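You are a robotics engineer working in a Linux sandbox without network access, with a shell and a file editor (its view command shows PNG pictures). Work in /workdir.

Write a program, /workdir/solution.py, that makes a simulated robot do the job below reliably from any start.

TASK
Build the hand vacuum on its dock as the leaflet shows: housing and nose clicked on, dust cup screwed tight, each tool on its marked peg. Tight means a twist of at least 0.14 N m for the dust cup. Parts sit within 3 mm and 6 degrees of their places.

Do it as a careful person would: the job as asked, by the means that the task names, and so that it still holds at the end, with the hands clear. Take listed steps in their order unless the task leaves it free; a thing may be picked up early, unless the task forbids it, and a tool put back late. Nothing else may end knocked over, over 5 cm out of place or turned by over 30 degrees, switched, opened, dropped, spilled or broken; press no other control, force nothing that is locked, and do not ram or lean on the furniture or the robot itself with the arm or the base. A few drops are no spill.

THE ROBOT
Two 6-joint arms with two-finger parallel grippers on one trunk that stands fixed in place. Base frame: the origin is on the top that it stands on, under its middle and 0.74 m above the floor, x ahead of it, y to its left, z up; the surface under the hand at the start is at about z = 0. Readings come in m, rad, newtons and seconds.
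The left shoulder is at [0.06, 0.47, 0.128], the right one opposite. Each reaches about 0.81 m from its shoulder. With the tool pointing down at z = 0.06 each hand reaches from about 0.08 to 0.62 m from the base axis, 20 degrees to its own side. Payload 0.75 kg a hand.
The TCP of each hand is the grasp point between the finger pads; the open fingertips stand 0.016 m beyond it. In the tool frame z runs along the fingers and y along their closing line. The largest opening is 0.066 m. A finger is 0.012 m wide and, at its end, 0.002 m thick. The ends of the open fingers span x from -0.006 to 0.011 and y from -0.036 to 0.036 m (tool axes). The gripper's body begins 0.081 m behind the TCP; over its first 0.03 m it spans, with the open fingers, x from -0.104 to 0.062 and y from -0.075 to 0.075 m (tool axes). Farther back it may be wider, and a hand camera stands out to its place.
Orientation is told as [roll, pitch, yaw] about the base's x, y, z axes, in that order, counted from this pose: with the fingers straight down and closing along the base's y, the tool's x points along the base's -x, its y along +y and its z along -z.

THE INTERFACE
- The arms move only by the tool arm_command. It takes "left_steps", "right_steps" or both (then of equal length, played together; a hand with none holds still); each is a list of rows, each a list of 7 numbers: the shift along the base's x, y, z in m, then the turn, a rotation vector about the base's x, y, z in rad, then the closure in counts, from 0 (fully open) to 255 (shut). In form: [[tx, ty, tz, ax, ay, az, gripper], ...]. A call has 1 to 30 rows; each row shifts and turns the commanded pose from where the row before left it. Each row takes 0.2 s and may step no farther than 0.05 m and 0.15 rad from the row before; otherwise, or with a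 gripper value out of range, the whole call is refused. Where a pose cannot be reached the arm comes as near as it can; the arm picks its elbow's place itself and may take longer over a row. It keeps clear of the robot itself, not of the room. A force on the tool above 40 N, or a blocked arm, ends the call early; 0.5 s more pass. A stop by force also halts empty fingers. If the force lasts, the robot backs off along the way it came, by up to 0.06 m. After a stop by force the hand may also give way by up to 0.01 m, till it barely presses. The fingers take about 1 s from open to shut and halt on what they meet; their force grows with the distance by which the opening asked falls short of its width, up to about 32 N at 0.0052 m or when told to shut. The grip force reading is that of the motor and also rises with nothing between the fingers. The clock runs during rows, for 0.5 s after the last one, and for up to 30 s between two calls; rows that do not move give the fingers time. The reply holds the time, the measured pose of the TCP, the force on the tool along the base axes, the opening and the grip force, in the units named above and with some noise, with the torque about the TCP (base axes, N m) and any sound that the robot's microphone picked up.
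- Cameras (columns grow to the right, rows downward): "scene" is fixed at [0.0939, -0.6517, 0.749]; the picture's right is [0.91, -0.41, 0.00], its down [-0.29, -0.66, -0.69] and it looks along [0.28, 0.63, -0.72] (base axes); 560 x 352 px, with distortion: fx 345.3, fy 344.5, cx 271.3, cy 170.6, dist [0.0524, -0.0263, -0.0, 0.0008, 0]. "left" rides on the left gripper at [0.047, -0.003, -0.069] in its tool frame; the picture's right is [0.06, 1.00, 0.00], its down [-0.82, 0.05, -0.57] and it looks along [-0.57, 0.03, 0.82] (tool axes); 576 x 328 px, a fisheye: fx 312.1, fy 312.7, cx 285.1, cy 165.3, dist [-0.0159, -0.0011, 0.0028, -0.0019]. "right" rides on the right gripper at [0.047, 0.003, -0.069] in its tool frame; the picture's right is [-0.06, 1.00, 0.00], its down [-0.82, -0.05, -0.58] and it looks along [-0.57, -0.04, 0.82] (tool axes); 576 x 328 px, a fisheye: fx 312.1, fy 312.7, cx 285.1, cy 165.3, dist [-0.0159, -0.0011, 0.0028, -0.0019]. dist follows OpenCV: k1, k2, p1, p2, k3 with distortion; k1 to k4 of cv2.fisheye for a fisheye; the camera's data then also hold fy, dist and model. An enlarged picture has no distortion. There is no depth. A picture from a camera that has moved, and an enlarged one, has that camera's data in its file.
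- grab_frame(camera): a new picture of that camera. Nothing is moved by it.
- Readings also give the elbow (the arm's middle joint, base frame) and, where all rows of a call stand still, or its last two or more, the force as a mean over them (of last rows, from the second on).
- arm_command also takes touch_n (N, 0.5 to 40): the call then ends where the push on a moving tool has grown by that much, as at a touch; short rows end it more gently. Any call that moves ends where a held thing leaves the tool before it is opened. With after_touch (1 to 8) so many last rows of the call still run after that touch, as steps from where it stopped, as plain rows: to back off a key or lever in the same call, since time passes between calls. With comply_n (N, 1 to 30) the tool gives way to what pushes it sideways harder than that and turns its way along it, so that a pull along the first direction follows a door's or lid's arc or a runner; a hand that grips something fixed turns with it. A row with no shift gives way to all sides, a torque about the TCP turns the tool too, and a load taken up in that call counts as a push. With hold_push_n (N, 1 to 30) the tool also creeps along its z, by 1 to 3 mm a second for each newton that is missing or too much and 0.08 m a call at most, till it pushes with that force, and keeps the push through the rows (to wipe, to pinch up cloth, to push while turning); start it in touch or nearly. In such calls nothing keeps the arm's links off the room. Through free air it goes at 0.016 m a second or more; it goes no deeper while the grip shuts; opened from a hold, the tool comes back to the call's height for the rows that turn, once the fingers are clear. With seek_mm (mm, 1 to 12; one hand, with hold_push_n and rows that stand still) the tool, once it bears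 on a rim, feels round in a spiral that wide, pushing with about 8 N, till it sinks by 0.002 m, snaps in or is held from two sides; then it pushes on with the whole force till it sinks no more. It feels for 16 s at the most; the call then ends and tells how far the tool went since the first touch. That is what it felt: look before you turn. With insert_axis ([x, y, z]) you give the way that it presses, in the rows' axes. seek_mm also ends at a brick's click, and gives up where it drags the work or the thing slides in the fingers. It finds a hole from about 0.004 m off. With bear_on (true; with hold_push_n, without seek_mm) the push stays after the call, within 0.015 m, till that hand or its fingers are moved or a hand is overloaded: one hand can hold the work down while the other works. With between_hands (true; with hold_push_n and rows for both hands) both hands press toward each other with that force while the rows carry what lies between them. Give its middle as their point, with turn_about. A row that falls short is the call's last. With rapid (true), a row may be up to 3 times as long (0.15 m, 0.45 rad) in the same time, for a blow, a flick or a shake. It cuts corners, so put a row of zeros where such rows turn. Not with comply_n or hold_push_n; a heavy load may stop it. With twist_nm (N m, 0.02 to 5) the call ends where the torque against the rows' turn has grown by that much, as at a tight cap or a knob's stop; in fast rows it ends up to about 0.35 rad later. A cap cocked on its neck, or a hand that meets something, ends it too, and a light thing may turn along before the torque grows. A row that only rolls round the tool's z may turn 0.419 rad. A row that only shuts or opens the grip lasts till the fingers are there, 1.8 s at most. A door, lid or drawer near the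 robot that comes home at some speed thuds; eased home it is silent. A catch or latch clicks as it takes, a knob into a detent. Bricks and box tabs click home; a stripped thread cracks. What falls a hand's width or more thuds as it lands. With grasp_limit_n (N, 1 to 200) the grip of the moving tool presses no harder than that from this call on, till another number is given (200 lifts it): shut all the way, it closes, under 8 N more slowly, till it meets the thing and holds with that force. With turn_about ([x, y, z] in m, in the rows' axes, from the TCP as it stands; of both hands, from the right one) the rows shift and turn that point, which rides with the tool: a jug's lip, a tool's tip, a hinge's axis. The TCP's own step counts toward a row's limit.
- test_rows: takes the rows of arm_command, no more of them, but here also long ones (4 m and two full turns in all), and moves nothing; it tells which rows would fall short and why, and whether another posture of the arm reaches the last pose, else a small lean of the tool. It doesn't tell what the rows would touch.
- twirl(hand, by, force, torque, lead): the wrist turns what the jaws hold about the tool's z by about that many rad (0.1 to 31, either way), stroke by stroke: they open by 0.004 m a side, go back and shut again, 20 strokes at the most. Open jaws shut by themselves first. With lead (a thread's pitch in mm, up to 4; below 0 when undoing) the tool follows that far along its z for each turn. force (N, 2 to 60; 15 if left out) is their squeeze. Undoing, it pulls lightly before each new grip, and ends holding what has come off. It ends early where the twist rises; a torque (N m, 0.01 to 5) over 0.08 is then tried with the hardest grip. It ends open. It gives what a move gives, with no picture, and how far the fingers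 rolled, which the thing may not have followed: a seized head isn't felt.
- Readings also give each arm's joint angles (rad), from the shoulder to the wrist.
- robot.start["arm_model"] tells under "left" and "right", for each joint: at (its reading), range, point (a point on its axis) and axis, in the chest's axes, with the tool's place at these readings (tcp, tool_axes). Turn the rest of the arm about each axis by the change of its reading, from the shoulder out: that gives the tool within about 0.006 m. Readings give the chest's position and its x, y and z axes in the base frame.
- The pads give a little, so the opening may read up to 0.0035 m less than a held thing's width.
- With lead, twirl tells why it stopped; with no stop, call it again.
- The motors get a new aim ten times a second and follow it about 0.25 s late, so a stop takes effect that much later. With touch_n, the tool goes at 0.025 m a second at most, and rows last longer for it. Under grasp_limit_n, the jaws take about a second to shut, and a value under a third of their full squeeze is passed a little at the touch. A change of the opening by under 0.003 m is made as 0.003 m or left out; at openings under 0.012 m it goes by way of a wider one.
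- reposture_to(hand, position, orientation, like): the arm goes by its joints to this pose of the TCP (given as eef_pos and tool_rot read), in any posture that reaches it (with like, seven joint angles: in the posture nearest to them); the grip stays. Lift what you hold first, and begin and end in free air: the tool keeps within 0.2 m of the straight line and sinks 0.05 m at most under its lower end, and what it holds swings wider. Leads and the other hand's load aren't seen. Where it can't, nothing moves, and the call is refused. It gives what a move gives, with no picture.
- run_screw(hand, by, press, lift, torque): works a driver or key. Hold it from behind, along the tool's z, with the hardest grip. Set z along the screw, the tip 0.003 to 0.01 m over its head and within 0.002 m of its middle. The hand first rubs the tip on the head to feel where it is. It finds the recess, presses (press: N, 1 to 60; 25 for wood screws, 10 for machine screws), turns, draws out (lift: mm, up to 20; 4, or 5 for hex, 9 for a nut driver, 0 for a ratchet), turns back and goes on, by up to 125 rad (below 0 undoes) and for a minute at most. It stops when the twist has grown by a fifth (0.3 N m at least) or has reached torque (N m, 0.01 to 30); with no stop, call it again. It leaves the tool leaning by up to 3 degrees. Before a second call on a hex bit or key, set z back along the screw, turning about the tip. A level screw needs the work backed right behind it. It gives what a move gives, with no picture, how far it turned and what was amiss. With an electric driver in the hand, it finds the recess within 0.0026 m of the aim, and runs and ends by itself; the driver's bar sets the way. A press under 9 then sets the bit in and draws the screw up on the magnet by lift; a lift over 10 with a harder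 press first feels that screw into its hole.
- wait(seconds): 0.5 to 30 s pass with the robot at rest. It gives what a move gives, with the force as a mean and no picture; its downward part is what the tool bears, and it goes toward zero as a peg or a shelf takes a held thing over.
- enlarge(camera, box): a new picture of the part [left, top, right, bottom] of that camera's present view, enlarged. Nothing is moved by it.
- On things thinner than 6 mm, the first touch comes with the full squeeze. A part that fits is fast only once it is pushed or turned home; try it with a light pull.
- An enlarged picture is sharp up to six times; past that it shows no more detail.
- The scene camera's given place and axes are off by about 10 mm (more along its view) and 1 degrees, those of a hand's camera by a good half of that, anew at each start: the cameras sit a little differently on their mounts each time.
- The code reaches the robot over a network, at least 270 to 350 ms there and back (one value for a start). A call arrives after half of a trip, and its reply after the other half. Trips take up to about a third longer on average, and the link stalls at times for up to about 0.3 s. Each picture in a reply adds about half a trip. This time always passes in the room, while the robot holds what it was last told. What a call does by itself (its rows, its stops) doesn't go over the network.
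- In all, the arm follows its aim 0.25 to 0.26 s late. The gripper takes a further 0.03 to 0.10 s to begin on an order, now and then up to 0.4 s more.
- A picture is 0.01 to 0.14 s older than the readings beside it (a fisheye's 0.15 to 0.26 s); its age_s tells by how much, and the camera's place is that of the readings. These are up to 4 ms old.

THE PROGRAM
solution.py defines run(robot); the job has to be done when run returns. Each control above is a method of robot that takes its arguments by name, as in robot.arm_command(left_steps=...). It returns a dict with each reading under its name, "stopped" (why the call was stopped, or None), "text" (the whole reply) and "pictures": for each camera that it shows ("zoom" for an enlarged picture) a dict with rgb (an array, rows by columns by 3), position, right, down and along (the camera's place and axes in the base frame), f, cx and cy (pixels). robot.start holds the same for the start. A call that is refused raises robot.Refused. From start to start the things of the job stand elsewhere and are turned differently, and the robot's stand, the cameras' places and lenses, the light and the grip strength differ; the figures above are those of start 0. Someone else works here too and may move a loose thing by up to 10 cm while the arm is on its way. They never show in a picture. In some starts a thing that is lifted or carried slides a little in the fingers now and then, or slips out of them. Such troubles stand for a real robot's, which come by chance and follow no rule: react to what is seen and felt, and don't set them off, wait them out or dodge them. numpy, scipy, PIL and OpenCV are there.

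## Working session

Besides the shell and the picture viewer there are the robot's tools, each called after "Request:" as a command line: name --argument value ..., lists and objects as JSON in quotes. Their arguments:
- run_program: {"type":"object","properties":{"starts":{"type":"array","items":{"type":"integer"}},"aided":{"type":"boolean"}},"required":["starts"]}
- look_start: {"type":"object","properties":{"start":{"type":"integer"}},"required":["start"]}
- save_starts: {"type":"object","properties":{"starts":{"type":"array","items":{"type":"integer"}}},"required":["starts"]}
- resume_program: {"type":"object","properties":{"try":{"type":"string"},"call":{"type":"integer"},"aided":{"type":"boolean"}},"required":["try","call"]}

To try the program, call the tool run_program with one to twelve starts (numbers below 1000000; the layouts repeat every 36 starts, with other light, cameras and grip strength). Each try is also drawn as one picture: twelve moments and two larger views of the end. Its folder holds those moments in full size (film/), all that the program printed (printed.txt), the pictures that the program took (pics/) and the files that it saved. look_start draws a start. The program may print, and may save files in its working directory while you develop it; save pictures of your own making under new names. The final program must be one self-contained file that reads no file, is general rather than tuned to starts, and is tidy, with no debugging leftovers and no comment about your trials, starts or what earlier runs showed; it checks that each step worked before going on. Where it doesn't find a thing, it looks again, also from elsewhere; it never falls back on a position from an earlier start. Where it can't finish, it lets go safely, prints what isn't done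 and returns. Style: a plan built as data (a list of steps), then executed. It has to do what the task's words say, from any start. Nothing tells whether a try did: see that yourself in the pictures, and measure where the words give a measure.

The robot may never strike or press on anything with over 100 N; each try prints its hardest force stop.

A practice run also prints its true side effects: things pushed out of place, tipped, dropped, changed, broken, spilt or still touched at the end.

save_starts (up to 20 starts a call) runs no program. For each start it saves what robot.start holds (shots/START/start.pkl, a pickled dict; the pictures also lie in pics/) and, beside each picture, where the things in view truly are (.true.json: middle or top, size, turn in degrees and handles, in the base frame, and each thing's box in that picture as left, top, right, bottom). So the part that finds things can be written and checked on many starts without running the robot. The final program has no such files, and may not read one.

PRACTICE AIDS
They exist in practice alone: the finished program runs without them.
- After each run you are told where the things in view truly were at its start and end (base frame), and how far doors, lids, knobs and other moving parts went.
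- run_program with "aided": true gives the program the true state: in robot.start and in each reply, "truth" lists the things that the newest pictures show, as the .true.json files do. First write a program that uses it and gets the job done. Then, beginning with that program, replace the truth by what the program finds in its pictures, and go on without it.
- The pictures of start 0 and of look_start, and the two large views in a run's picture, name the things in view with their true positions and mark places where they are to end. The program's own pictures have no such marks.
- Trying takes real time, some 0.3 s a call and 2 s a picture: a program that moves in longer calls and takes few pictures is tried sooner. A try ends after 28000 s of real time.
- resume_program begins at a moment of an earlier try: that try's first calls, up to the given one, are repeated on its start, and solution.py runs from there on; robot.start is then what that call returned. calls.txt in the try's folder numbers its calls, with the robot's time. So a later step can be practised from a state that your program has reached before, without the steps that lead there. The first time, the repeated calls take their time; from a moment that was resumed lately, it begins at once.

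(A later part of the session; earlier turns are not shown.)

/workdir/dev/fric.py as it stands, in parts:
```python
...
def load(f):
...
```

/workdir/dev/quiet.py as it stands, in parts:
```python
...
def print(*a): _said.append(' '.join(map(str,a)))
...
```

Request:
run_program --starts '[260,247,257,245,248,263,240,233,234,236,239,243]'

```text
start 260: the program ran to its end; ended at 1054 s after 525 calls; force stops 0; side effects: none; picture: runs/031_start260/film.png
truly, at the start (base frame, m): charging dock middle [0.395, -0.037, 0.029], turned -98.0 degrees; battery handle middle [0.205, -0.084, 0.047], turned -84.0 degrees; fan motor middle [0.201, -0.009, 0.032], turned 18.0 degrees; foam filter middle [0.365, 0.17, 0.023], turned -90.0 degrees; pleated filter middle [0.302, 0.151, 0.03], turned 0.0 degrees; mesh shroud middle [0.199, 0.069, 0.038], turned -22.0 degrees; slot nozzle middle [0.32, -0.228, 0.055], turned 130.0 degrees; dusting brush middle [0.645, -0.31, 0.017], turned 91.0 degrees; wide nozzle middle [0.371, -0.329, 0.041], turned -48.0 degrees; motor housing middle [0.49, 0.225, 0.037], turned -113.0 degrees; dust cup middle [0.209, -0.321, 0.037], turned -133.0 degrees; nose cone middle [0.374, -0.415, 0.03], turned -142.0 degrees; hand vacuum board middle [0.335, -0.03, 0.006], turned -90.0 degrees; hand vacuum leaflet middle [0.605, -0.03, 0.133], turned -90.0 degrees
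truly, at the end (base frame, m): charging dock middle [0.396, -0.036, 0.029], turned -98.0 degrees; battery handle middle [0.406, 0.029, 0.063], turned -43.0 degrees; fan motor middle [0.405, 0.029, 0.106], turned -43.0 degrees; foam filter middle [0.406, 0.029, 0.145], turned -139.0 degrees; pleated filter middle [0.406, 0.028, 0.174], turned -49.0 degrees; mesh shroud middle [0.406, 0.028, 0.172], turned 20.0 degrees; slot nozzle middle [0.404, -0.039, 0.071], turned 81.0 degrees; dusting brush middle [0.397, -0.084, 0.054], turned 42.0 degrees; wide nozzle middle [0.391, -0.129, 0.057], turned 81.0 degrees; motor housing middle [0.406, 0.029, 0.127], turned -145.0 degrees; dust cup middle [0.406, 0.029, 0.178], turned 99.0 degrees; nose cone middle [0.406, 0.029, 0.227], turned -138.0 degrees
Done: find the dock and the parts
Done: keep the parts from rolling off the board
Done: put the battery handle on the dock
Done: put the fan motor on the battery handle
Done: put the motor housing on the battery handle
Done: click the motor housing home
Done: put the foam filter on the motor housing
Done: put the pleated filter on the motor housing
Done: put the mesh shroud on the motor housing
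Done: put the dust cup on the motor housing
Done: screw the dust cup tight
Done: put the nose cone on the dust cup
Done: click the nose cone home
Done: put the slot nozzle on the dock
Done: put the dusting brush on the dock
Done: put the wide nozzle on the dock
Done: look over the work

start 247: the program ran to its end; ended at 1647 s after 783 calls; force stops 0; side effects: none; picture: runs/031_start247/film.png
truly, at the start (base frame, m): charging dock middle [0.371, -0.056, 0.029], turned 2.0 degrees; battery handle middle [0.186, 0.285, 0.047], turned 4.0 degrees; fan motor middle [0.131, 0.071, 0.019], turned 71.0 degrees; foam filter middle [0.379, 0.131, 0.023], turned 48.0 degrees; pleated filter middle [0.428, 0.202, 0.03], turned 54.0 degrees; mesh shroud middle [0.258, -0.404, 0.038], turned -82.0 degrees; slot nozzle middle [0.433, -0.19, 0.055], turned 3.0 degrees; dusting brush middle [0.381, -0.418, 0.038], turned -29.0 degrees; wide nozzle middle [0.527, -0.355, 0.012], turned -10.0 degrees; motor housing middle [0.359, 0.354, 0.037], turned 154.0 degrees; dust cup middle [0.185, -0.274, 0.037], turned 152.0 degrees; nose cone middle [0.29, -0.237, 0.03], turned -116.0 degrees; hand vacuum board middle [0.335, -0.03, 0.006], turned -90.0 degrees; hand vacuum leaflet middle [0.605, -0.03, 0.133], turned -90.0 degrees
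truly, at the end (base frame, m): charging dock middle [0.371, -0.056, 0.029], turned 3.0 degrees; battery handle middle [0.306, -0.059, 0.063], turned -77.0 degrees; fan motor middle [0.306, -0.059, 0.106], turned 152.0 degrees; foam filter middle [0.305, -0.059, 0.145], turned 67.0 degrees; pleated filter middle [0.305, -0.059, 0.174], turned -19.0 degrees; mesh shroud middle [0.305, -0.059, 0.172], turned -90.0 degrees; slot nozzle middle [0.372, -0.048, 0.071], turned 4.0 degrees; dusting brush middle [0.418, -0.046, 0.054], turned 13.0 degrees; wide nozzle middle [0.463, -0.044, 0.057], turned -178.0 degrees; motor housing middle [0.306, -0.059, 0.127], turned -20.0 degrees; dust cup middle [0.306, -0.059, 0.178], turned -71.0 degrees; nose cone middle [0.306, -0.059, 0.227], turned -99.0 degrees
Done: find the dock and the parts
Done: keep the parts from rolling off the board
Done: put the battery handle on the dock
Done: put the fan motor on the battery handle
Done: put the motor housing on the battery handle
Done: click the motor housing home
Done: put the foam filter on the motor housing
Done: put the pleated filter on the motor housing
Done: put the mesh shroud on the motor housing
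Done: put the dust cup on the motor housing
Done: screw the dust cup tight
Setback: the nose cone is no longer where it was
Done: put the nose cone on the dust cup
Done: click the nose cone home
Done: put the slot nozzle on the dock
Done: put the dusting brush on the dock
Setback: the wide nozzle cannot be set down with this grip
Setback: list index out of range
Setback: the wide nozzle cannot be set down with this grip
Done: put the wide nozzle on the dock
Done: look over the work

start 257: the program ran to its end; ended at 1256 s after 608 calls; force stops 0; side effects: none; picture: runs/031_start257/film.png
truly, at the start (base frame, m): charging dock middle [0.377, -0.008, 0.029], turned -89.0 degrees; battery handle middle [0.116, 0.322, 0.025], turned 89.0 degrees; fan motor middle [0.243, 0.361, 0.032], turned -126.0 degrees; foam filter middle [0.435, 0.21, 0.023], turned -61.0 degrees; pleated filter middle [0.316, 0.399, 0.03], turned -80.0 degrees; mesh shroud middle [0.124, -0.086, 0.021], turned 89.0 degrees; slot nozzle middle [0.464, -0.068, 0.055], turned -29.0 degrees; dusting brush middle [0.34, -0.179, 0.038], turned -142.0 degrees; wide nozzle middle [0.466, -0.271, 0.041], turned -69.0 degrees; motor housing middle [0.416, 0.455, 0.037], turned 153.0 degrees; dust cup middle [0.245, -0.274, 0.037], turned -115.0 degrees; nose cone middle [0.396, -0.283, 0.03], turned -175.0 degrees; hand vacuum board middle [0.335, 0.07, 0.006], turned -90.0 degrees; hand vacuum leaflet middle [0.61, 0.087, 0.133], turned -89.0 degrees
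truly, at the end (base frame, m): charging dock middle [0.378, -0.007, 0.029], turned -89.0 degrees; battery handle middle [0.377, 0.058, 0.063], turned -53.0 degrees; fan motor middle [0.377, 0.058, 0.106], turned 147.0 degrees; foam filter middle [0.377, 0.059, 0.145], turned -35.0 degrees; pleated filter middle [0.377, 0.059, 0.174], turned -178.0 degrees; mesh shroud middle [0.377, 0.058, 0.172], turned -124.0 degrees; slot nozzle middle [0.386, -0.008, 0.071], turned 92.0 degrees; dusting brush middle [0.387, -0.054, 0.054], turned -81.0 degrees; wide nozzle middle [0.387, -0.098, 0.057], turned -88.0 degrees; motor housing middle [0.377, 0.058, 0.127], turned -4.0 degrees; dust cup middle [0.377, 0.058, 0.178], turned 113.0 degrees; nose cone middle [0.377, 0.058, 0.227], turned -174.0 degrees
Done: find the dock and the parts
Done: keep the parts from rolling off the board
Done: put the battery handle on the dock
Done: put the fan motor on the battery handle
Done: put the motor housing on the battery handle
Done: click the motor housing home
Done: put the foam filter on the motor housing
Done: put the pleated filter on the motor housing
Done: put the mesh shroud on the motor housing
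Done: put the dust cup on the motor housing
Done: screw the dust cup tight
Done: put the nose cone on the dust cup
Done: click the nose cone home
Done: put the slot nozzle on the dock
Done: put the dusting brush on the dock
Setback: the wide nozzle or its place is not where it should be seen
Done: put the wide nozzle on the dock
Done: look over the work

start 245: the program ran to its end; ended at 1031 s after 518 calls; force stops 0; side effects: none; picture: runs/031_start245/film.png
truly, at the start (base frame, m): charging dock middle [0.352, -0.038, 0.029], turned -72.0 degrees; battery handle middle [0.262, 0.343, 0.047], turned 165.0 degrees; fan motor middle [0.185, 0.276, 0.032], turned 17.0 degrees; foam filter middle [0.43, 0.151, 0.023], turned -150.0 degrees; pleated filter middle [0.539, 0.273, 0.015], turned 91.0 degrees; mesh shroud middle [0.215, -0.192, 0.038], turned -20.0 degrees; slot nozzle middle [0.376, -0.206, 0.055], turned 0.0 degrees; dusting brush middle [0.469, -0.408, 0.038], turned -32.0 degrees; wide nozzle middle [0.385, -0.338, 0.041], turned -16.0 degrees; motor housing middle [0.376, 0.333, 0.037], turned -75.0 degrees; dust cup middle [0.24, -0.359, 0.037], turned -13.0 degrees; nose cone middle [0.302, -0.435, 0.026], turned 0.0 degrees; hand vacuum board middle [0.335, -0.03, 0.006], turned -90.0 degrees; hand vacuum leaflet middle [0.605, -0.03, 0.133], turned -90.0 degrees
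truly, at the end (base frame, m): charging dock middle [0.352, -0.037, 0.029], turned -72.0 degrees; battery handle middle [0.332, 0.025, 0.063], turned -167.0 degrees; fan motor middle [0.332, 0.025, 0.106], turned 80.0 degrees; foam filter middle [0.332, 0.026, 0.145], turned -89.0 degrees; pleated filter middle [0.332, 0.025, 0.174], turned -51.0 degrees; mesh shroud middle [0.332, 0.025, 0.172], turned -70.0 degrees; slot nozzle middle [0.361, -0.037, 0.071], turned 108.0 degrees; dusting brush middle [0.375, -0.079, 0.054], turned 15.0 degrees; wide nozzle middle [0.389, -0.122, 0.057], turned 108.0 degrees; motor housing middle [0.332, 0.025, 0.127], turned 53.0 degrees; dust cup middle [0.332, 0.025, 0.178], turned 71.0 degrees; nose cone middle [0.332, 0.025, 0.227], turned 168.0 degrees
Done: find the dock and the parts
Done: keep the parts from rolling off the board
Done: put the battery handle on the dock
Done: put the fan motor on the battery handle
Done: put the motor housing on the battery handle
Done: click the motor housing home
Done: put the foam filter on the motor housing
Done: put the pleated filter on the motor housing
Done: put the mesh shroud on the motor housing
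Done: put the dust cup on the motor housing
Done: screw the dust cup tight
Done: put the nose cone on the dust cup
Done: click the nose cone home
Done: put the slot nozzle on the dock
Done: put the dusting brush on the dock
Done: put the wide nozzle on the dock
Done: look over the work

start 248: the program ran to its end; ended at 1027 s after 536 calls; force stops 0; side effects: none; picture: runs/031_start248/film.png
truly, at the start (base frame, m): charging dock middle [0.315, -0.03, 0.029], turned -90.0 degrees; battery handle middle [0.281, 0.146, 0.047], turned -86.0 degrees; fan motor middle [0.243, 0.301, 0.032], turned 40.0 degrees; foam filter middle [0.4, 0.135, 0.023], turned 107.0 degrees; pleated filter middle [0.41, 0.312, 0.03], turned 128.0 degrees; mesh shroud middle [0.22, -0.009, 0.038], turned 168.0 degrees; slot nozzle middle [0.454, -0.211, 0.055], turned -2.0 degrees; dusting brush middle [0.451, -0.537, 0.026], turned -27.0 degrees; wide nozzle middle [0.3, -0.26, 0.041], turned -81.0 degrees; motor housing middle [0.416, 0.241, 0.037], turned 116.0 degrees; dust cup middle [0.221, -0.389, 0.037], turned 40.0 degrees; nose cone middle [0.324, -0.404, 0.03], turned -73.0 degrees; hand vacuum board middle [0.335, -0.03, 0.006], turned -90.0 degrees; hand vacuum leaflet middle [0.605, -0.03, 0.133], turned -90.0 degrees
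truly, at the end (base frame, m): charging dock middle [0.315, -0.03, 0.029], turned -90.0 degrees; battery handle middle [0.315, 0.036, 0.063], turned -79.0 degrees; fan motor middle [0.316, 0.036, 0.106], turned -44.0 degrees; foam filter middle [0.315, 0.036, 0.145], turned 86.0 degrees; pleated filter middle [0.315, 0.036, 0.174], turned 105.0 degrees; mesh shroud middle [0.315, 0.036, 0.172], turned 135.0 degrees; slot nozzle middle [0.324, -0.032, 0.071], turned 90.0 degrees; dusting brush middle [0.323, -0.076, 0.054], turned -100.0 degrees; wide nozzle middle [0.324, -0.121, 0.057], turned -92.0 degrees; motor housing middle [0.315, 0.036, 0.127], turned 107.0 degrees; dust cup middle [0.315, 0.036, 0.178], turned 58.0 degrees; nose cone middle [0.315, 0.036, 0.227], turned -103.0 degrees
Done: find the dock and the parts
Done: keep the parts from rolling off the board
Done: put the battery handle on the dock
Done: put the fan motor on the battery handle
Done: put the motor housing on the battery handle
Done: click the motor housing home
Done: put the foam filter on the motor housing
Done: put the pleated filter on the motor housing
Done: put the mesh shroud on the motor housing
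Done: put the dust cup on the motor housing
Done: screw the dust cup tight
Done: put the nose cone on the dust cup
Done: click the nose cone home
Done: put the slot nozzle on the dock
Done: put the dusting brush on the dock
Done: put the wide nozzle on the dock
Done: look over the work

start 263: the program ran to its end; ended at 1104 s after 559 calls; force stops 0; side effects: none; picture: runs/031_start263/film.png
truly, at the start (base frame, m): charging dock middle [0.359, -0.146, 0.029], turned -178.0 degrees; battery handle middle [0.2, -0.035, 0.047], turned 141.0 degrees; fan motor middle [0.247, 0.289, 0.032], turned 25.0 degrees; foam filter middle [0.458, 0.149, 0.023], turned 37.0 degrees; pleated filter middle [0.346, 0.236, 0.03], turned -110.0 degrees; mesh shroud middle [0.189, -0.2, 0.038], turned 36.0 degrees; slot nozzle middle [0.41, 0.092, 0.055], turned -136.0 degrees; dusting brush middle [0.463, -0.458, 0.017], turned -179.0 degrees; wide nozzle middle [0.33, -0.407, 0.041], turned -17.0 degrees; motor housing middle [0.376, 0.323, 0.037], turned -110.0 degrees; dust cup middle [0.258, -0.316, 0.037], turned 45.0 degrees; nose cone middle [0.447, -0.268, 0.03], turned -117.0 degrees; hand vacuum board middle [0.335, -0.03, 0.006], turned -90.0 degrees; hand vacuum leaflet middle [0.61, -0.028, 0.133], turned -89.0 degrees
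truly, at the end (base frame, m): charging dock middle [0.359, -0.146, 0.029], turned -178.0 degrees; battery handle middle [0.424, -0.144, 0.063], turned 103.0 degrees; fan motor middle [0.425, -0.144, 0.106], turned 77.0 degrees; foam filter middle [0.425, -0.144, 0.145], turned 74.0 degrees; pleated filter middle [0.424, -0.143, 0.174], turned 170.0 degrees; mesh shroud middle [0.425, -0.144, 0.172], turned 47.0 degrees; slot nozzle middle [0.358, -0.154, 0.071], turned -177.0 degrees; dusting brush middle [0.312, -0.155, 0.054], turned -53.0 degrees; wide nozzle middle [0.267, -0.157, 0.057], turned 1.0 degrees; motor housing middle [0.424, -0.144, 0.127], turned -68.0 degrees; dust cup middle [0.424, -0.144, 0.178], turned 11.0 degrees; nose cone middle [0.424, -0.144, 0.227], turned -156.0 degrees
Done: find the dock and the parts
Done: keep the parts from rolling off the board
Done: put the battery handle on the dock
Done: put the fan motor on the battery handle
Setback: the left arm was stopped: stopped in row 6 (left hand): the held thing left the tool; the commanded pose is now the measured one
Done: put the motor housing on the battery handle
Done: click the motor housing home
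Done: put the foam filter on the motor housing
Done: put the pleated filter on the motor housing
Done: put the mesh shroud on the motor housing
Done: put the dust cup on the motor housing
Done: screw the dust cup tight
Done: put the nose cone on the dust cup
Done: click the nose cone home
Done: put the slot nozzle on the dock
Done: put the dusting brush on the dock
Done: put the wide nozzle on the dock
Done: look over the work

start 240: the program ran to its end; ended at 2359 s after 1175 calls; force stops 0; side effects: none; picture: runs/031_start240/film.png
truly, at the start (base frame, m): charging dock middle [0.315, -0.03, 0.029], turned -90.0 degrees; battery handle middle [0.184, 0.218, 0.047], turned -45.0 degrees; fan motor middle [0.208, 0.021, 0.032], turned 72.0 degrees; foam filter middle [0.444, -0.023, 0.023], turned 70.0 degrees; pleated filter middle [0.411, 0.289, 0.03], turned -124.0 degrees; mesh shroud middle [0.207, -0.119, 0.038], turned -122.0 degrees; slot nozzle middle [0.477, -0.09, 0.055], turned -22.0 degrees; dusting brush middle [0.402, -0.312, 0.038], turned 118.0 degrees; wide nozzle middle [0.32, -0.261, 0.041], turned -173.0 degrees; motor housing middle [0.328, 0.203, 0.037], turned 35.0 degrees; dust cup middle [0.23, -0.334, 0.037], turned -18.0 degrees; nose cone middle [0.51, -0.392, 0.026], turned 89.0 degrees; hand vacuum board middle [0.335, -0.03, 0.006], turned -90.0 degrees; hand vacuum leaflet middle [0.612, -0.015, 0.133], turned -90.0 degrees
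truly, at the end (base frame, m): charging dock middle [0.315, -0.03, 0.029], turned -90.0 degrees; battery handle middle [0.315, 0.035, 0.063], turned -65.0 degrees; fan motor middle [0.316, 0.035, 0.106], turned 52.0 degrees; foam filter middle [0.316, 0.034, 0.145], turned 59.0 degrees; pleated filter middle [0.315, 0.034, 0.174], turned -164.0 degrees; mesh shroud middle [0.074, 0.007, 0.021], turned 12.0 degrees; dusting brush middle [0.402, -0.312, 0.038], turned 118.0 degrees; wide nozzle middle [0.32, -0.261, 0.041], turned -173.0 degrees; motor housing middle [0.315, 0.035, 0.127], turned 59.0 degrees; dust cup middle [0.228, -0.341, 0.037], turned -108.0 degrees; nose cone middle [0.509, -0.392, 0.026], turned 88.0 degrees
Done: find the dock and the parts
Done: keep the parts from rolling off the board
Setback: the left arm was stopped: stopped in row 6 (left hand): the held thing left the tool; the commanded pose is now the measured one
Setback: the left arm was stopped: stopped in row 8 (left hand): the held thing left the tool; the commanded pose is now the measured one
Setback: the battery handle is not in the fingers as it was taken
Done: put the battery handle on the dock
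Done: put the fan motor on the battery handle
Done: put the motor housing on the battery handle
Done: click the motor housing home
Done: put the foam filter on the motor housing
Done: put the pleated filter on the motor housing
Setback: the left arm was stopped: stopped in row 5 (left hand): the held thing left the tool; the commanded pose is now the measured one
Setback: the mesh shroud is nowhere to be seen
Setback: the mesh shroud is nowhere to be seen
Setback: the mesh shroud is nowhere to be seen
Setback: the mesh shroud is nowhere to be seen
Setback: the mesh shroud is nowhere to be seen
Setback: the mesh shroud is nowhere to be seen
Setback: the mesh shroud is nowhere to be seen
Setback: the mesh shroud is nowhere to be seen
Setback: the mesh shroud is nowhere to be seen
Setback: the mesh shroud is nowhere to be seen
Setback: the mesh shroud is nowhere to be seen
Setback: the mesh shroud is nowhere to be seen
Not done: put the mesh shroud on the motor housing
Not done: put the dust cup on the motor housing
Not done: screw the dust cup tight
Not done: put the nose cone on the dust cup
Not done: click the nose cone home
Not done: put the slot nozzle on the dock
Not done: put the dusting brush on the dock
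Not done: put the wide nozzle on the dock
Not done: look over the work

start 233: the program ran to its end; ended at 1046 s after 507 calls; force stops 0; side effects: none; picture: runs/031_start233/film.png
truly, at the start (base frame, m): charging dock middle [0.311, 0.091, 0.029], turned -90.0 degrees; battery handle middle [0.222, 0.359, 0.047], turned 87.0 degrees; fan motor middle [0.245, 0.461, 0.032], turned -33.0 degrees; foam filter middle [0.443, 0.287, 0.023], turned 84.0 degrees; pleated filter middle [0.458, 0.438, 0.03], turned 45.0 degrees; mesh shroud middle [0.207, 0.074, 0.038], turned -149.0 degrees; slot nozzle middle [0.47, -0.01, 0.055], turned -24.0 degrees; dusting brush middle [0.337, -0.236, 0.038], turned -107.0 degrees; wide nozzle middle [0.485, -0.189, 0.041], turned 5.0 degrees; motor housing middle [0.327, 0.363, 0.037], turned -159.0 degrees; dust cup middle [0.248, -0.256, 0.037], turned 31.0 degrees; nose cone middle [0.46, -0.314, 0.026], turned -95.0 degrees; hand vacuum board middle [0.331, 0.091, 0.006], turned -90.0 degrees; hand vacuum leaflet middle [0.605, 0.07, 0.133], turned -90.0 degrees
truly, at the end (base frame, m): charging dock middle [0.311, 0.091, 0.029], turned -90.0 degrees; battery handle middle [0.311, 0.156, 0.063], turned 126.0 degrees; fan motor middle [0.311, 0.157, 0.106], turned 34.0 degrees; foam filter middle [0.311, 0.156, 0.145], turned 83.0 degrees; pleated filter middle [0.311, 0.156, 0.174], turned -47.0 degrees; mesh shroud middle [0.311, 0.156, 0.172], turned -130.0 degrees; slot nozzle middle [0.319, 0.09, 0.071], turned 90.0 degrees; dusting brush middle [0.319, 0.044, 0.054], turned -26.0 degrees; wide nozzle middle [0.319, 0.0, 0.057], turned 90.0 degrees; motor housing middle [0.311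, 0.156, 0.127], turned 98.0 degrees; dust cup middle [0.311, 0.156, 0.178], turned 46.0 degrees; nose cone middle [0.311, 0.156, 0.227], turned 59.0 degrees; hand vacuum board middle [0.331, 0.091, 0.006], turned -90.0 degrees
Done: find the dock and the parts
Done: keep the parts from rolling off the board
Done: put the battery handle on the dock
Done: put the fan motor on the battery handle
Done: put the motor housing on the battery handle
Done: click the motor housing home
Done: put the foam filter on the motor housing
Done: put the pleated filter on the motor housing
Done: put the mesh shroud on the motor housing
Done: put the dust cup on the motor housing
Done: screw the dust cup tight
Done: put the nose cone on the dust cup
Done: click the nose cone home
Done: put the slot nozzle on the dock
Done: put the dusting brush on the dock
Done: put the wide nozzle on the dock
Done: look over the work

start 234: the program ran to its end; ended at 972 s after 508 calls; force stops 0; side effects: none; picture: runs/031_start234/film.png
truly, at the start (base frame, m): charging dock middle [0.309, -0.085, 0.029], turned -94.0 degrees; battery handle middle [0.205, 0.301, 0.047], turned 163.0 degrees; fan motor middle [0.179, 0.085, 0.032], turned 176.0 degrees; foam filter middle [0.427, 0.062, 0.023], turned 161.0 degrees; pleated filter middle [0.454, 0.234, 0.03], turned -36.0 degrees; mesh shroud middle [0.204, 0.015, 0.038], turned 146.0 degrees; slot nozzle middle [0.448, -0.07, 0.055], turned 164.0 degrees; dusting brush middle [0.479, -0.307, 0.038], turned -105.0 degrees; wide nozzle middle [0.423, -0.306, 0.041], turned -12.0 degrees; motor housing middle [0.328, 0.338, 0.037], turned 30.0 degrees; dust cup middle [0.251, -0.346, 0.037], turned 153.0 degrees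; nose cone middle [0.309, -0.27, 0.03], turned -148.0 degrees; hand vacuum board middle [0.335, -0.03, 0.006], turned -90.0 degrees; hand vacuum leaflet middle [0.605, -0.03, 0.133], turned -90.0 degrees
truly, at the end (base frame, m): charging dock middle [0.309, -0.085, 0.029], turned -95.0 degrees; battery handle middle [0.314, -0.02, 0.063], turned -150.0 degrees; fan motor middle [0.314, -0.02, 0.106], turned 145.0 degrees; foam filter middle [0.314, -0.02, 0.145], turned 109.0 degrees; pleated filter middle [0.313, -0.02, 0.174], turned -40.0 degrees; mesh shroud middle [0.314, -0.021, 0.172], turned 143.0 degrees; slot nozzle middle [0.316, -0.087, 0.071], turned 85.0 degrees; dusting brush middle [0.313, -0.133, 0.054], turned -6.0 degrees; wide nozzle middle [0.309, -0.177, 0.057], turned 86.0 degrees; motor housing middle [0.314, -0.02, 0.127], turned 51.0 degrees; dust cup middle [0.314, -0.02, 0.178], turned 82.0 degrees; nose cone middle [0.314, -0.02, 0.227], turned -73.0 degrees
Done: find the dock and the parts
Done: keep the parts from rolling off the board
Done: put the battery handle on the dock
Done: put the fan motor on the battery handle
Done: put the motor housing on the battery handle
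Done: click the motor housing home
Done: put the foam filter on the motor housing
Done: put the pleated filter on the motor housing
Done: put the mesh shroud on the motor housing
Done: put the dust cup on the motor housing
Done: screw the dust cup tight
Done: put the nose cone on the dust cup
Done: click the nose cone home
Done: put the slot nozzle on the dock
Done: put the dusting brush on the dock
Done: put the wide nozzle on the dock
Done: look over the work

start 236: the program ran to its end; ended at 1133 s after 562 calls; force stops 0; side effects: none; picture: runs/031_start236/film.png
truly, at the start (base frame, m): charging dock middle [0.315, -0.03, 0.029], turned -90.0 degrees; battery handle middle [0.185, 0.253, 0.047], turned -108.0 degrees; fan motor middle [0.262, 0.274, 0.032], turned 77.0 degrees; foam filter middle [0.398, 0.04, 0.023], turned -5.0 degrees; pleated filter middle [0.374, 0.22, 0.03], turned -40.0 degrees; mesh shroud middle [0.194, -0.057, 0.038], turned -101.0 degrees; slot nozzle middle [0.407, -0.202, 0.055], turned -60.0 degrees; dusting brush middle [0.306, -0.288, 0.038], turned -147.0 degrees; wide nozzle middle [0.476, -0.334, 0.041], turned 98.0 degrees; motor housing middle [0.375, 0.341, 0.037], turned -154.0 degrees; dust cup middle [0.215, -0.293, 0.037], turned 118.0 degrees; nose cone middle [0.508, -0.397, 0.026], turned 129.0 degrees; hand vacuum board middle [0.335, -0.03, 0.006], turned -90.0 degrees; hand vacuum leaflet middle [0.608, -0.021, 0.133], turned -90.0 degrees
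truly, at the end (base frame, m): charging dock middle [0.315, -0.03, 0.029], turned -90.0 degrees; battery handle middle [0.315, 0.034, 0.063], turned -48.0 degrees; fan motor middle [0.315, 0.034, 0.106], turned 106.0 degrees; foam filter middle [0.315, 0.035, 0.145], turned -10.0 degrees; pleated filter middle [0.315, 0.035, 0.174], turned 48.0 degrees; mesh shroud middle [0.316, 0.035, 0.172], turned -100.0 degrees; slot nozzle middle [0.324, -0.032, 0.071], turned -90.0 degrees; dusting brush middle [0.324, -0.077, 0.054], turned -118.0 degrees; wide nozzle middle [0.323, -0.122, 0.057], turned 90.0 degrees; motor housing middle [0.315, 0.034, 0.127], turned 137.0 degrees; dust cup middle [0.315, 0.034, 0.178], turned 57.0 degrees; nose cone middle [0.315, 0.034, 0.227], turned -149.0 degrees
Done: find the dock and the parts
Done: keep the parts from rolling off the board
Done: put the battery handle on the dock
Done: put the fan motor on the battery handle
Done: put the motor housing on the battery handle
Done: click the motor housing home
Setback: the left arm was stopped: stopped in row 7 (left hand): the held thing left the tool; the commanded pose is now the measured one
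Setback: the foam filter is no longer where it was
Done: put the foam filter on the motor housing
Done: put the pleated filter on the motor housing
Done: put the mesh shroud on the motor housing
Done: put the dust cup on the motor housing
Done: screw the dust cup tight
Done: put the nose cone on the dust cup
Done: click the nose cone home
Done: put the slot nozzle on the dock
Done: put the dusting brush on the dock
Done: put the wide nozzle on the dock
Done: look over the work

start 239: the program ran to its end; ended at 1612 s after 801 calls; force stops 0; side effects: none; picture: runs/031_start239/film.png
truly, at the start (base frame, m): charging dock middle [0.315, -0.03, 0.029], turned -90.0 degrees; battery handle middle [0.185, 0.171, 0.047], turned -68.0 degrees; fan motor middle [0.206, 0.284, 0.032], turned 80.0 degrees; foam filter middle [0.43, -0.083, 0.023], turned -20.0 degrees; pleated filter middle [0.32, 0.335, 0.03], turned 172.0 degrees; mesh shroud middle [0.204, -0.111, 0.038], turned -47.0 degrees; slot nozzle middle [0.446, -0.015, 0.055], turned -156.0 degrees; dusting brush middle [0.419, -0.405, 0.038], turned 165.0 degrees; wide nozzle middle [0.355, -0.402, 0.041], turned 8.0 degrees; motor housing middle [0.316, 0.222, 0.037], turned -3.0 degrees; dust cup middle [0.208, -0.302, 0.037], turned -170.0 degrees; nose cone middle [0.508, -0.375, 0.026], turned 122.0 degrees; hand vacuum board middle [0.335, -0.03, 0.006], turned -90.0 degrees; hand vacuum leaflet middle [0.605, -0.03, 0.133], turned -90.0 degrees
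truly, at the end (base frame, m): charging dock middle [0.315, -0.03, 0.029], turned -90.0 degrees; battery handle middle [0.314, 0.035, 0.063], turned -139.0 degrees; fan motor middle [0.315, 0.035, 0.106], turned 157.0 degrees; pleated filter middle [0.315, 0.036, 0.174], turned -162.0 degrees; mesh shroud middle [0.315, 0.035, 0.172], turned -34.0 degrees; slot nozzle middle [0.323, -0.031, 0.071], turned -90.0 degrees; dusting brush middle [0.323, -0.077, 0.054], turned -165.0 degrees; wide nozzle middle [0.322, -0.122, 0.057], turned 91.0 degrees; motor housing middle [0.314, 0.035, 0.127], turned 155.0 degrees; dust cup middle [0.314, 0.035, 0.178], turned 113.0 degrees; nose cone middle [0.314, 0.035, 0.227], turned -157.0 degrees
Done: find the dock and the parts
Done: keep the parts from rolling off the board
Setback: the left arm was stopped: stopped in row 8 (left hand): the held thing left the tool; the commanded pose is now the measured one
Setback: the battery handle is not in the fingers as it was taken
Done: put the battery handle on the dock
Done: put the fan motor on the battery handle
Setback: the left arm was stopped: stopped in row 10 (left hand): the held thing left the tool; the commanded pose is now the measured one
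Done: put the motor housing on the battery handle
Done: click the motor housing home
Done: put the foam filter on the motor housing
Setback: the left arm was stopped: stopped in row 10 (left hand): the held thing left the tool; the commanded pose is now the measured one
Done: put the pleated filter on the motor housing
Done: put the mesh shroud on the motor housing
Done: put the dust cup on the motor housing
Done: screw the dust cup tight
Done: put the nose cone on the dust cup
Done: click the nose cone home
Done: put the slot nozzle on the dock
Done: put the dusting brush on the dock
Setback: the right arm was stopped: stopped in row 12 (right hand): the held thing left the tool; the commanded pose is now the measured one
Setback: list index out of range
Done: put the wide nozzle on the dock
Done: look over the work

start 243: the program ran to its end; ended at 1243 s after 625 calls; force stops 0; side effects: none; picture: runs/031_start243/film.png
truly, at the start (base frame, m): charging dock middle [0.329, 0.019, 0.029], turned -176.0 degrees; battery handle middle [0.276, 0.26, 0.047], turned -52.0 degrees; fan motor middle [0.255, 0.387, 0.032], turned 165.0 degrees; foam filter middle [0.375, 0.227, 0.023], turned 96.0 degrees; pleated filter middle [0.285, 0.19, 0.03], turned -175.0 degrees; mesh shroud middle [0.262, -0.287, 0.038], turned -78.0 degrees; slot nozzle middle [0.434, -0.081, 0.055], turned -128.0 degrees; dusting brush middle [0.321, -0.19, 0.038], turned 36.0 degrees; wide nozzle middle [0.432, -0.383, 0.012], turned 108.0 degrees; motor housing middle [0.337, 0.452, 0.037], turned -147.0 degrees; dust cup middle [0.212, -0.173, 0.037], turned -178.0 degrees; nose cone middle [0.404, -0.164, 0.03], turned -129.0 degrees; hand vacuum board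 middle [0.335, 0.07, 0.006], turned -90.0 degrees; hand vacuum leaflet middle [0.614, 0.08, 0.133], turned -90.0 degrees
truly, at the end (base frame, m): charging dock middle [0.329, 0.02, 0.029], turned -176.0 degrees; battery handle middle [0.393, 0.023, 0.063], turned -6.0 degrees; fan motor middle [0.392, 0.023, 0.106], turned -139.0 degrees; foam filter middle [0.393, 0.024, 0.145], turned -8.0 degrees; pleated filter middle [0.393, 0.023, 0.174], turned 139.0 degrees; mesh shroud middle [0.392, 0.023, 0.172], turned 39.0 degrees; slot nozzle middle [0.327, 0.012, 0.071], turned -176.0 degrees; dusting brush middle [0.282, 0.009, 0.054], turned 40.0 degrees; wide nozzle middle [0.238, 0.006, 0.057], turned 3.0 degrees; motor housing middle [0.393, 0.023, 0.127], turned -32.0 degrees; dust cup middle [0.393, 0.023, 0.178], turned 69.0 degrees; nose cone middle [0.393, 0.023, 0.227], turned -125.0 degrees
Done: find the dock and the parts
Done: keep the parts from rolling off the board
Done: put the battery handle on the dock
Done: put the fan motor on the battery handle
Done: put the motor housing on the battery handle
Done: click the motor housing home
Done: put the foam filter on the motor housing
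Setback: the left arm was stopped: stopped in row 8 (left hand): the held thing left the tool; the commanded pose is now the measured one
Done: put the pleated filter on the motor housing
Done: put the mesh shroud on the motor housing
Done: put the dust cup on the motor housing
Done: screw the dust cup tight
Done: put the nose cone on the dust cup
Done: click the nose cone home
Setback: the slot nozzle does not sit in its place
Done: put the dusting brush on the dock
Done: put the wide nozzle on the dock
Done: look over the work
```

```bash
cd /workdir; ls runs/031_start240 runs/031_start240/film; ls runs/031_start240/pics | wc -l; ls runs/031_start240/pics | tail -5; head -5 runs/031_start240/calls.txt; grep -n "left the tool" runs/031_start240/calls.txt | cut -c1-200
```

```text
runs/031_start240:
calls.txt
film
film.png
pics
printed.txt
solution.py

runs/031_start240/film:
00_0s.png
01_55s.png
02_138s.png
03_222s.png
04_350s.png
05_541s.png
06_834s.png
07_1028s.png
08_1276s.png
09_1572s.png
10_1934s.png
11_2359s.png
998
993_zoom.png
995_zoom.json
995_zoom.png
998_zoom.json
998_zoom.png
1 0.9 s reposture_to
2 3.8 s arm_command
3 4.9 s reposture_to
4 8.0 s arm_command
5 9.3 s arm_command
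```

View /workdir/runs/031_start240/film.png

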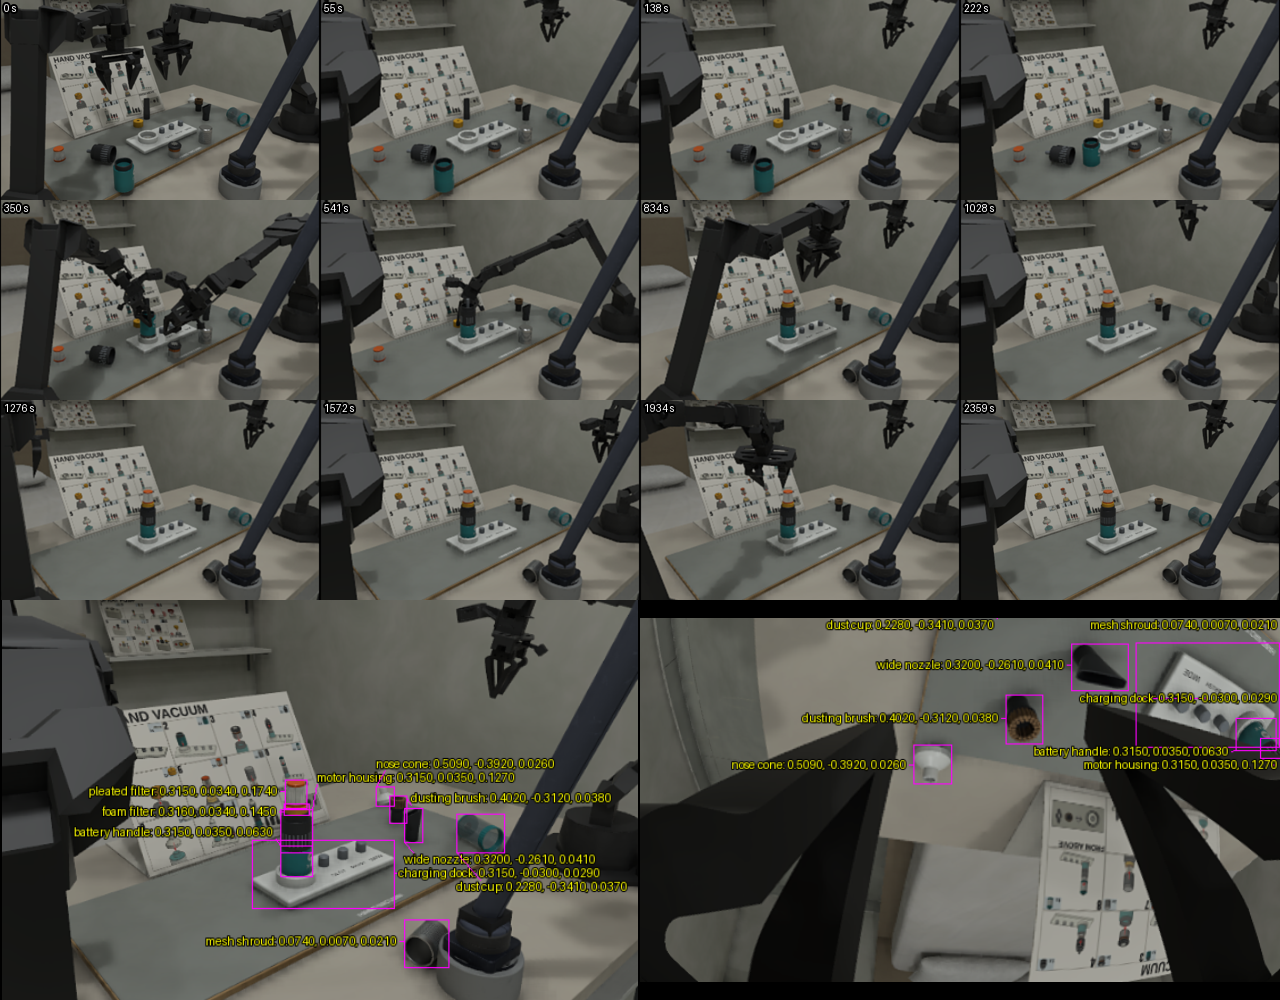

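```bash
cd /workdir; cat dev/mont.py; cat runs/031_start240/pics/995_zoom.json; echo; python3 - <<'E'
import json,glob,numpy as np
R=[]
for f in glob.glob('/workdir/runs/031_start240/pics/*_zoom.json'):
    d=json.load(open(f)); n=int(f.split('/')[-1].split('_')[0])
    p=np.array(d['position']); A=np.c_[d['right'],d['down'],d['along']]
    v=(np.array([0.05,0.0,0.02])-p)@A
    if v[2]>0:
        u=d['f']*v[:2]/v[2]+(d['cx'],d['cy'])
        if (u>20).all() and (u<556).all(): R.append((n,p.round(2).tolist(),u.round().tolist()))
for r in sorted(R)[:60]: print(r)
E
```

```text
import sys,cv2,numpy as np,glob,os
def mont(files,out,cols=4,size=440,gamma=0.7,label=True):
    ims=[]
    for f in files:
        im=cv2.imread(f) if isinstance(f,str) else f
        s=size/max(im.shape[:2]); im=cv2.resize(im,None,fx=s,fy=s,interpolation=cv2.INTER_AREA if s<1 else cv2.INTER_CUBIC)
        im=(255*(im/255.)**gamma).astype(np.uint8)
        if label and isinstance(f,str): cv2.putText(im,'/'.join(f.split('/')[-2:])[-34:-4],(3,14),0,0.42,(0,255,255),1)
        ims.append(im)
    H=max(i.shape[0] for i in ims); W=max(i.shape[1] for i in ims)
    ims=[cv2.copyMakeBorder(i,0,H-i.shape[0],0,W-i.shape[1],0) for i in ims]
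    while len(ims)%cols: ims.append(np.zeros_like(ims[0]))
    cv2.imwrite(out,np.vstack([np.hstack(ims[i:i+cols]) for i in range(0,len(ims),cols)]))
if __name__=='__main__':
    a=sys.argv; mont(a[3:],'/workdir/tmp/a.png',int(a[1]),int(a[2]))
{"position": [0.386, -0.0209, 0.1559], "right": [0.5366, 0.8438, 0.0099], "down": [0.5871, -0.3817, 0.7139], "along": [0.606, -0.3772, -0.7002], "f": 650.8, "cx": 268.8, "cy": 415.0, "age_s": 0.211}
(24, [0.14, 0.23, 0.4], [108.0, 254.0])
(51, [0.11, -0.3, 0.39], [442.0, 259.0])
(141, [0.3, 0.29, 0.32], [61.0, 292.0])
(170, [0.37, -0.2, 0.33], [503.0, 294.0])
(181, [0.26, 0.25, 0.14], [147.0, 456.0])
(187, [0.25, 0.23, 0.13], [200.0, 325.0])
(346, [0.3, -0.23, 0.18], [342.0, 487.0])
(380, [0.21, -0.24, 0.18], [486.0, 424.0])
(385, [0.05, -0.15, 0.39], [426.0, 150.0])
(387, [0.3, -0.3, 0.33], [318.0, 287.0])
(403, [0.08, 0.26, 0.38], [84.0, 217.0])
(416, [0.08, -0.23, 0.42], [416.0, 250.0])
(430, [0.09, 0.39, 0.29], [116.0, 245.0])
(443, [0.09, -0.34, 0.37], [390.0, 265.0])
(449, [0.49, -0.17, 0.26], [376.0, 319.0])
(473, [0.14, 0.23, 0.36], [90.0, 273.0])
(487, [0.05, -0.27, 0.4], [420.0, 248.0])
(489, [0.2, -0.21, 0.37], [552.0, 48.0])
(496, [0.1, 0.51, 0.32], [27.0, 356.0])
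(500, [0.11, 0.32, 0.35], [109.0, 262.0])
(514, [0.09, -0.34, 0.37], [391.0, 262.0])
(516, [0.2, -0.22, 0.37], [549.0, 51.0])
(518, [0.46, -0.23, 0.29], [447.0, 301.0])
(544, [0.18, 0.23, 0.36], [126.0, 315.0])
(553, [0.15, -0.5, 0.35], [443.0, 369.0])
(558, [0.12, -0.26, 0.42], [392.0, 271.0])
(560, [0.22, -0.18, 0.39], [540.0, 53.0])
(571, [0.18, 0.33, 0.35], [147.0, 295.0])
(584, [0.09, -0.34, 0.36], [391.0, 268.0])
(619, [0.1, 0.22, 0.4], [81.0, 219.0])
(632, [0.1, -0.3, 0.4], [393.0, 265.0])
(634, [0.23, -0.18, 0.4], [538.0, 51.0])
(650, [0.1, 0.34, 0.38], [124.0, 257.0])
(663, [0.07, -0.38, 0.33], [390.0, 254.0])
(669, [0.44, -0.21, 0.25], [443.0, 292.0])
(693, [0.14, 0.24, 0.4], [106.0, 266.0])
(702, [0.1, -0.48, 0.35], [493.0, 339.0])
(706, [0.12, -0.26, 0.42], [393.0, 274.0])
(708, [0.22, -0.18, 0.39], [539.0, 50.0])
(719, [0.13, 0.28, 0.38], [105.0, 264.0])
(733, [0.08, -0.34, 0.37], [387.0, 260.0])
(735, [0.2, -0.21, 0.37], [549.0, 47.0])
(739, [0.49, -0.17, 0.26], [377.0, 320.0])
(763, [0.18, 0.29, 0.38], [145.0, 297.0])
(776, [0.12, -0.24, 0.38], [404.0, 277.0])
(789, [0.1, 0.34, 0.38], [122.0, 258.0])
(798, [0.05, -0.45, 0.36], [552.0, 325.0])
(803, [0.08, -0.34, 0.37], [388.0, 261.0])
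(809, [0.46, -0.23, 0.29], [453.0, 297.0])
(832, [0.07, 0.26, 0.38], [80.0, 215.0])
(842, [0.1, -0.47, 0.32], [509.0, 352.0])
(846, [0.1, -0.3, 0.39], [391.0, 272.0])
(863, [0.13, 0.28, 0.38], [106.0, 266.0])
(876, [-0.0, -0.34, 0.34], [433.0, 263.0])
(878, [0.16, -0.27, 0.36], [527.0, 77.0])
(882, [0.39, -0.26, 0.28], [513.0, 255.0])
(902, [0.17, 0.46, 0.36], [84.0, 450.0])
(906, [0.18, 0.33, 0.35], [145.0, 288.0])
(919, [0.1, -0.3, 0.4], [390.0, 267.0])
(933, [0.11, 0.33, 0.29], [100.0, 253.0])
```

View /workdir/runs/031_start240/film/11_2359s.png

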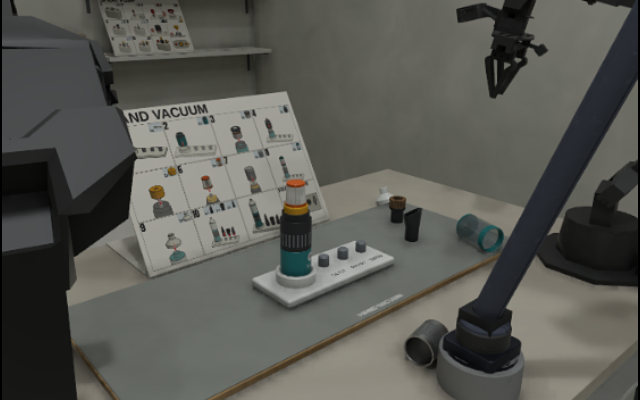

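```bash
cd /workdir/runs/031_start240/pics; python3 ../../../dev/mont.py 4 400 181_zoom.png 187_zoom.png 346_zoom.png 385_zoom.png 403_zoom.png 449_zoom.png 487_zoom.png 430_zoom.png 380_zoom.png 876_zoom.png 544_zoom.png 558_zoom.png; cat ../../../start0/pics/000_scene.json
```

```text
{"position": [0.0939, -0.6517, 0.749], "right": [0.9143, -0.4051, 0.0], "down": [-0.2916, -0.6583, -0.694], "along": [0.2811, 0.6345, -0.72], "f": 345.3, "cx": 271.3, "cy": 170.6, "fy": 344.5, "dist": [0.0524, -0.0263, -0.0, 0.0008, 0], "model": "radial", "age_s": 0.051}
```

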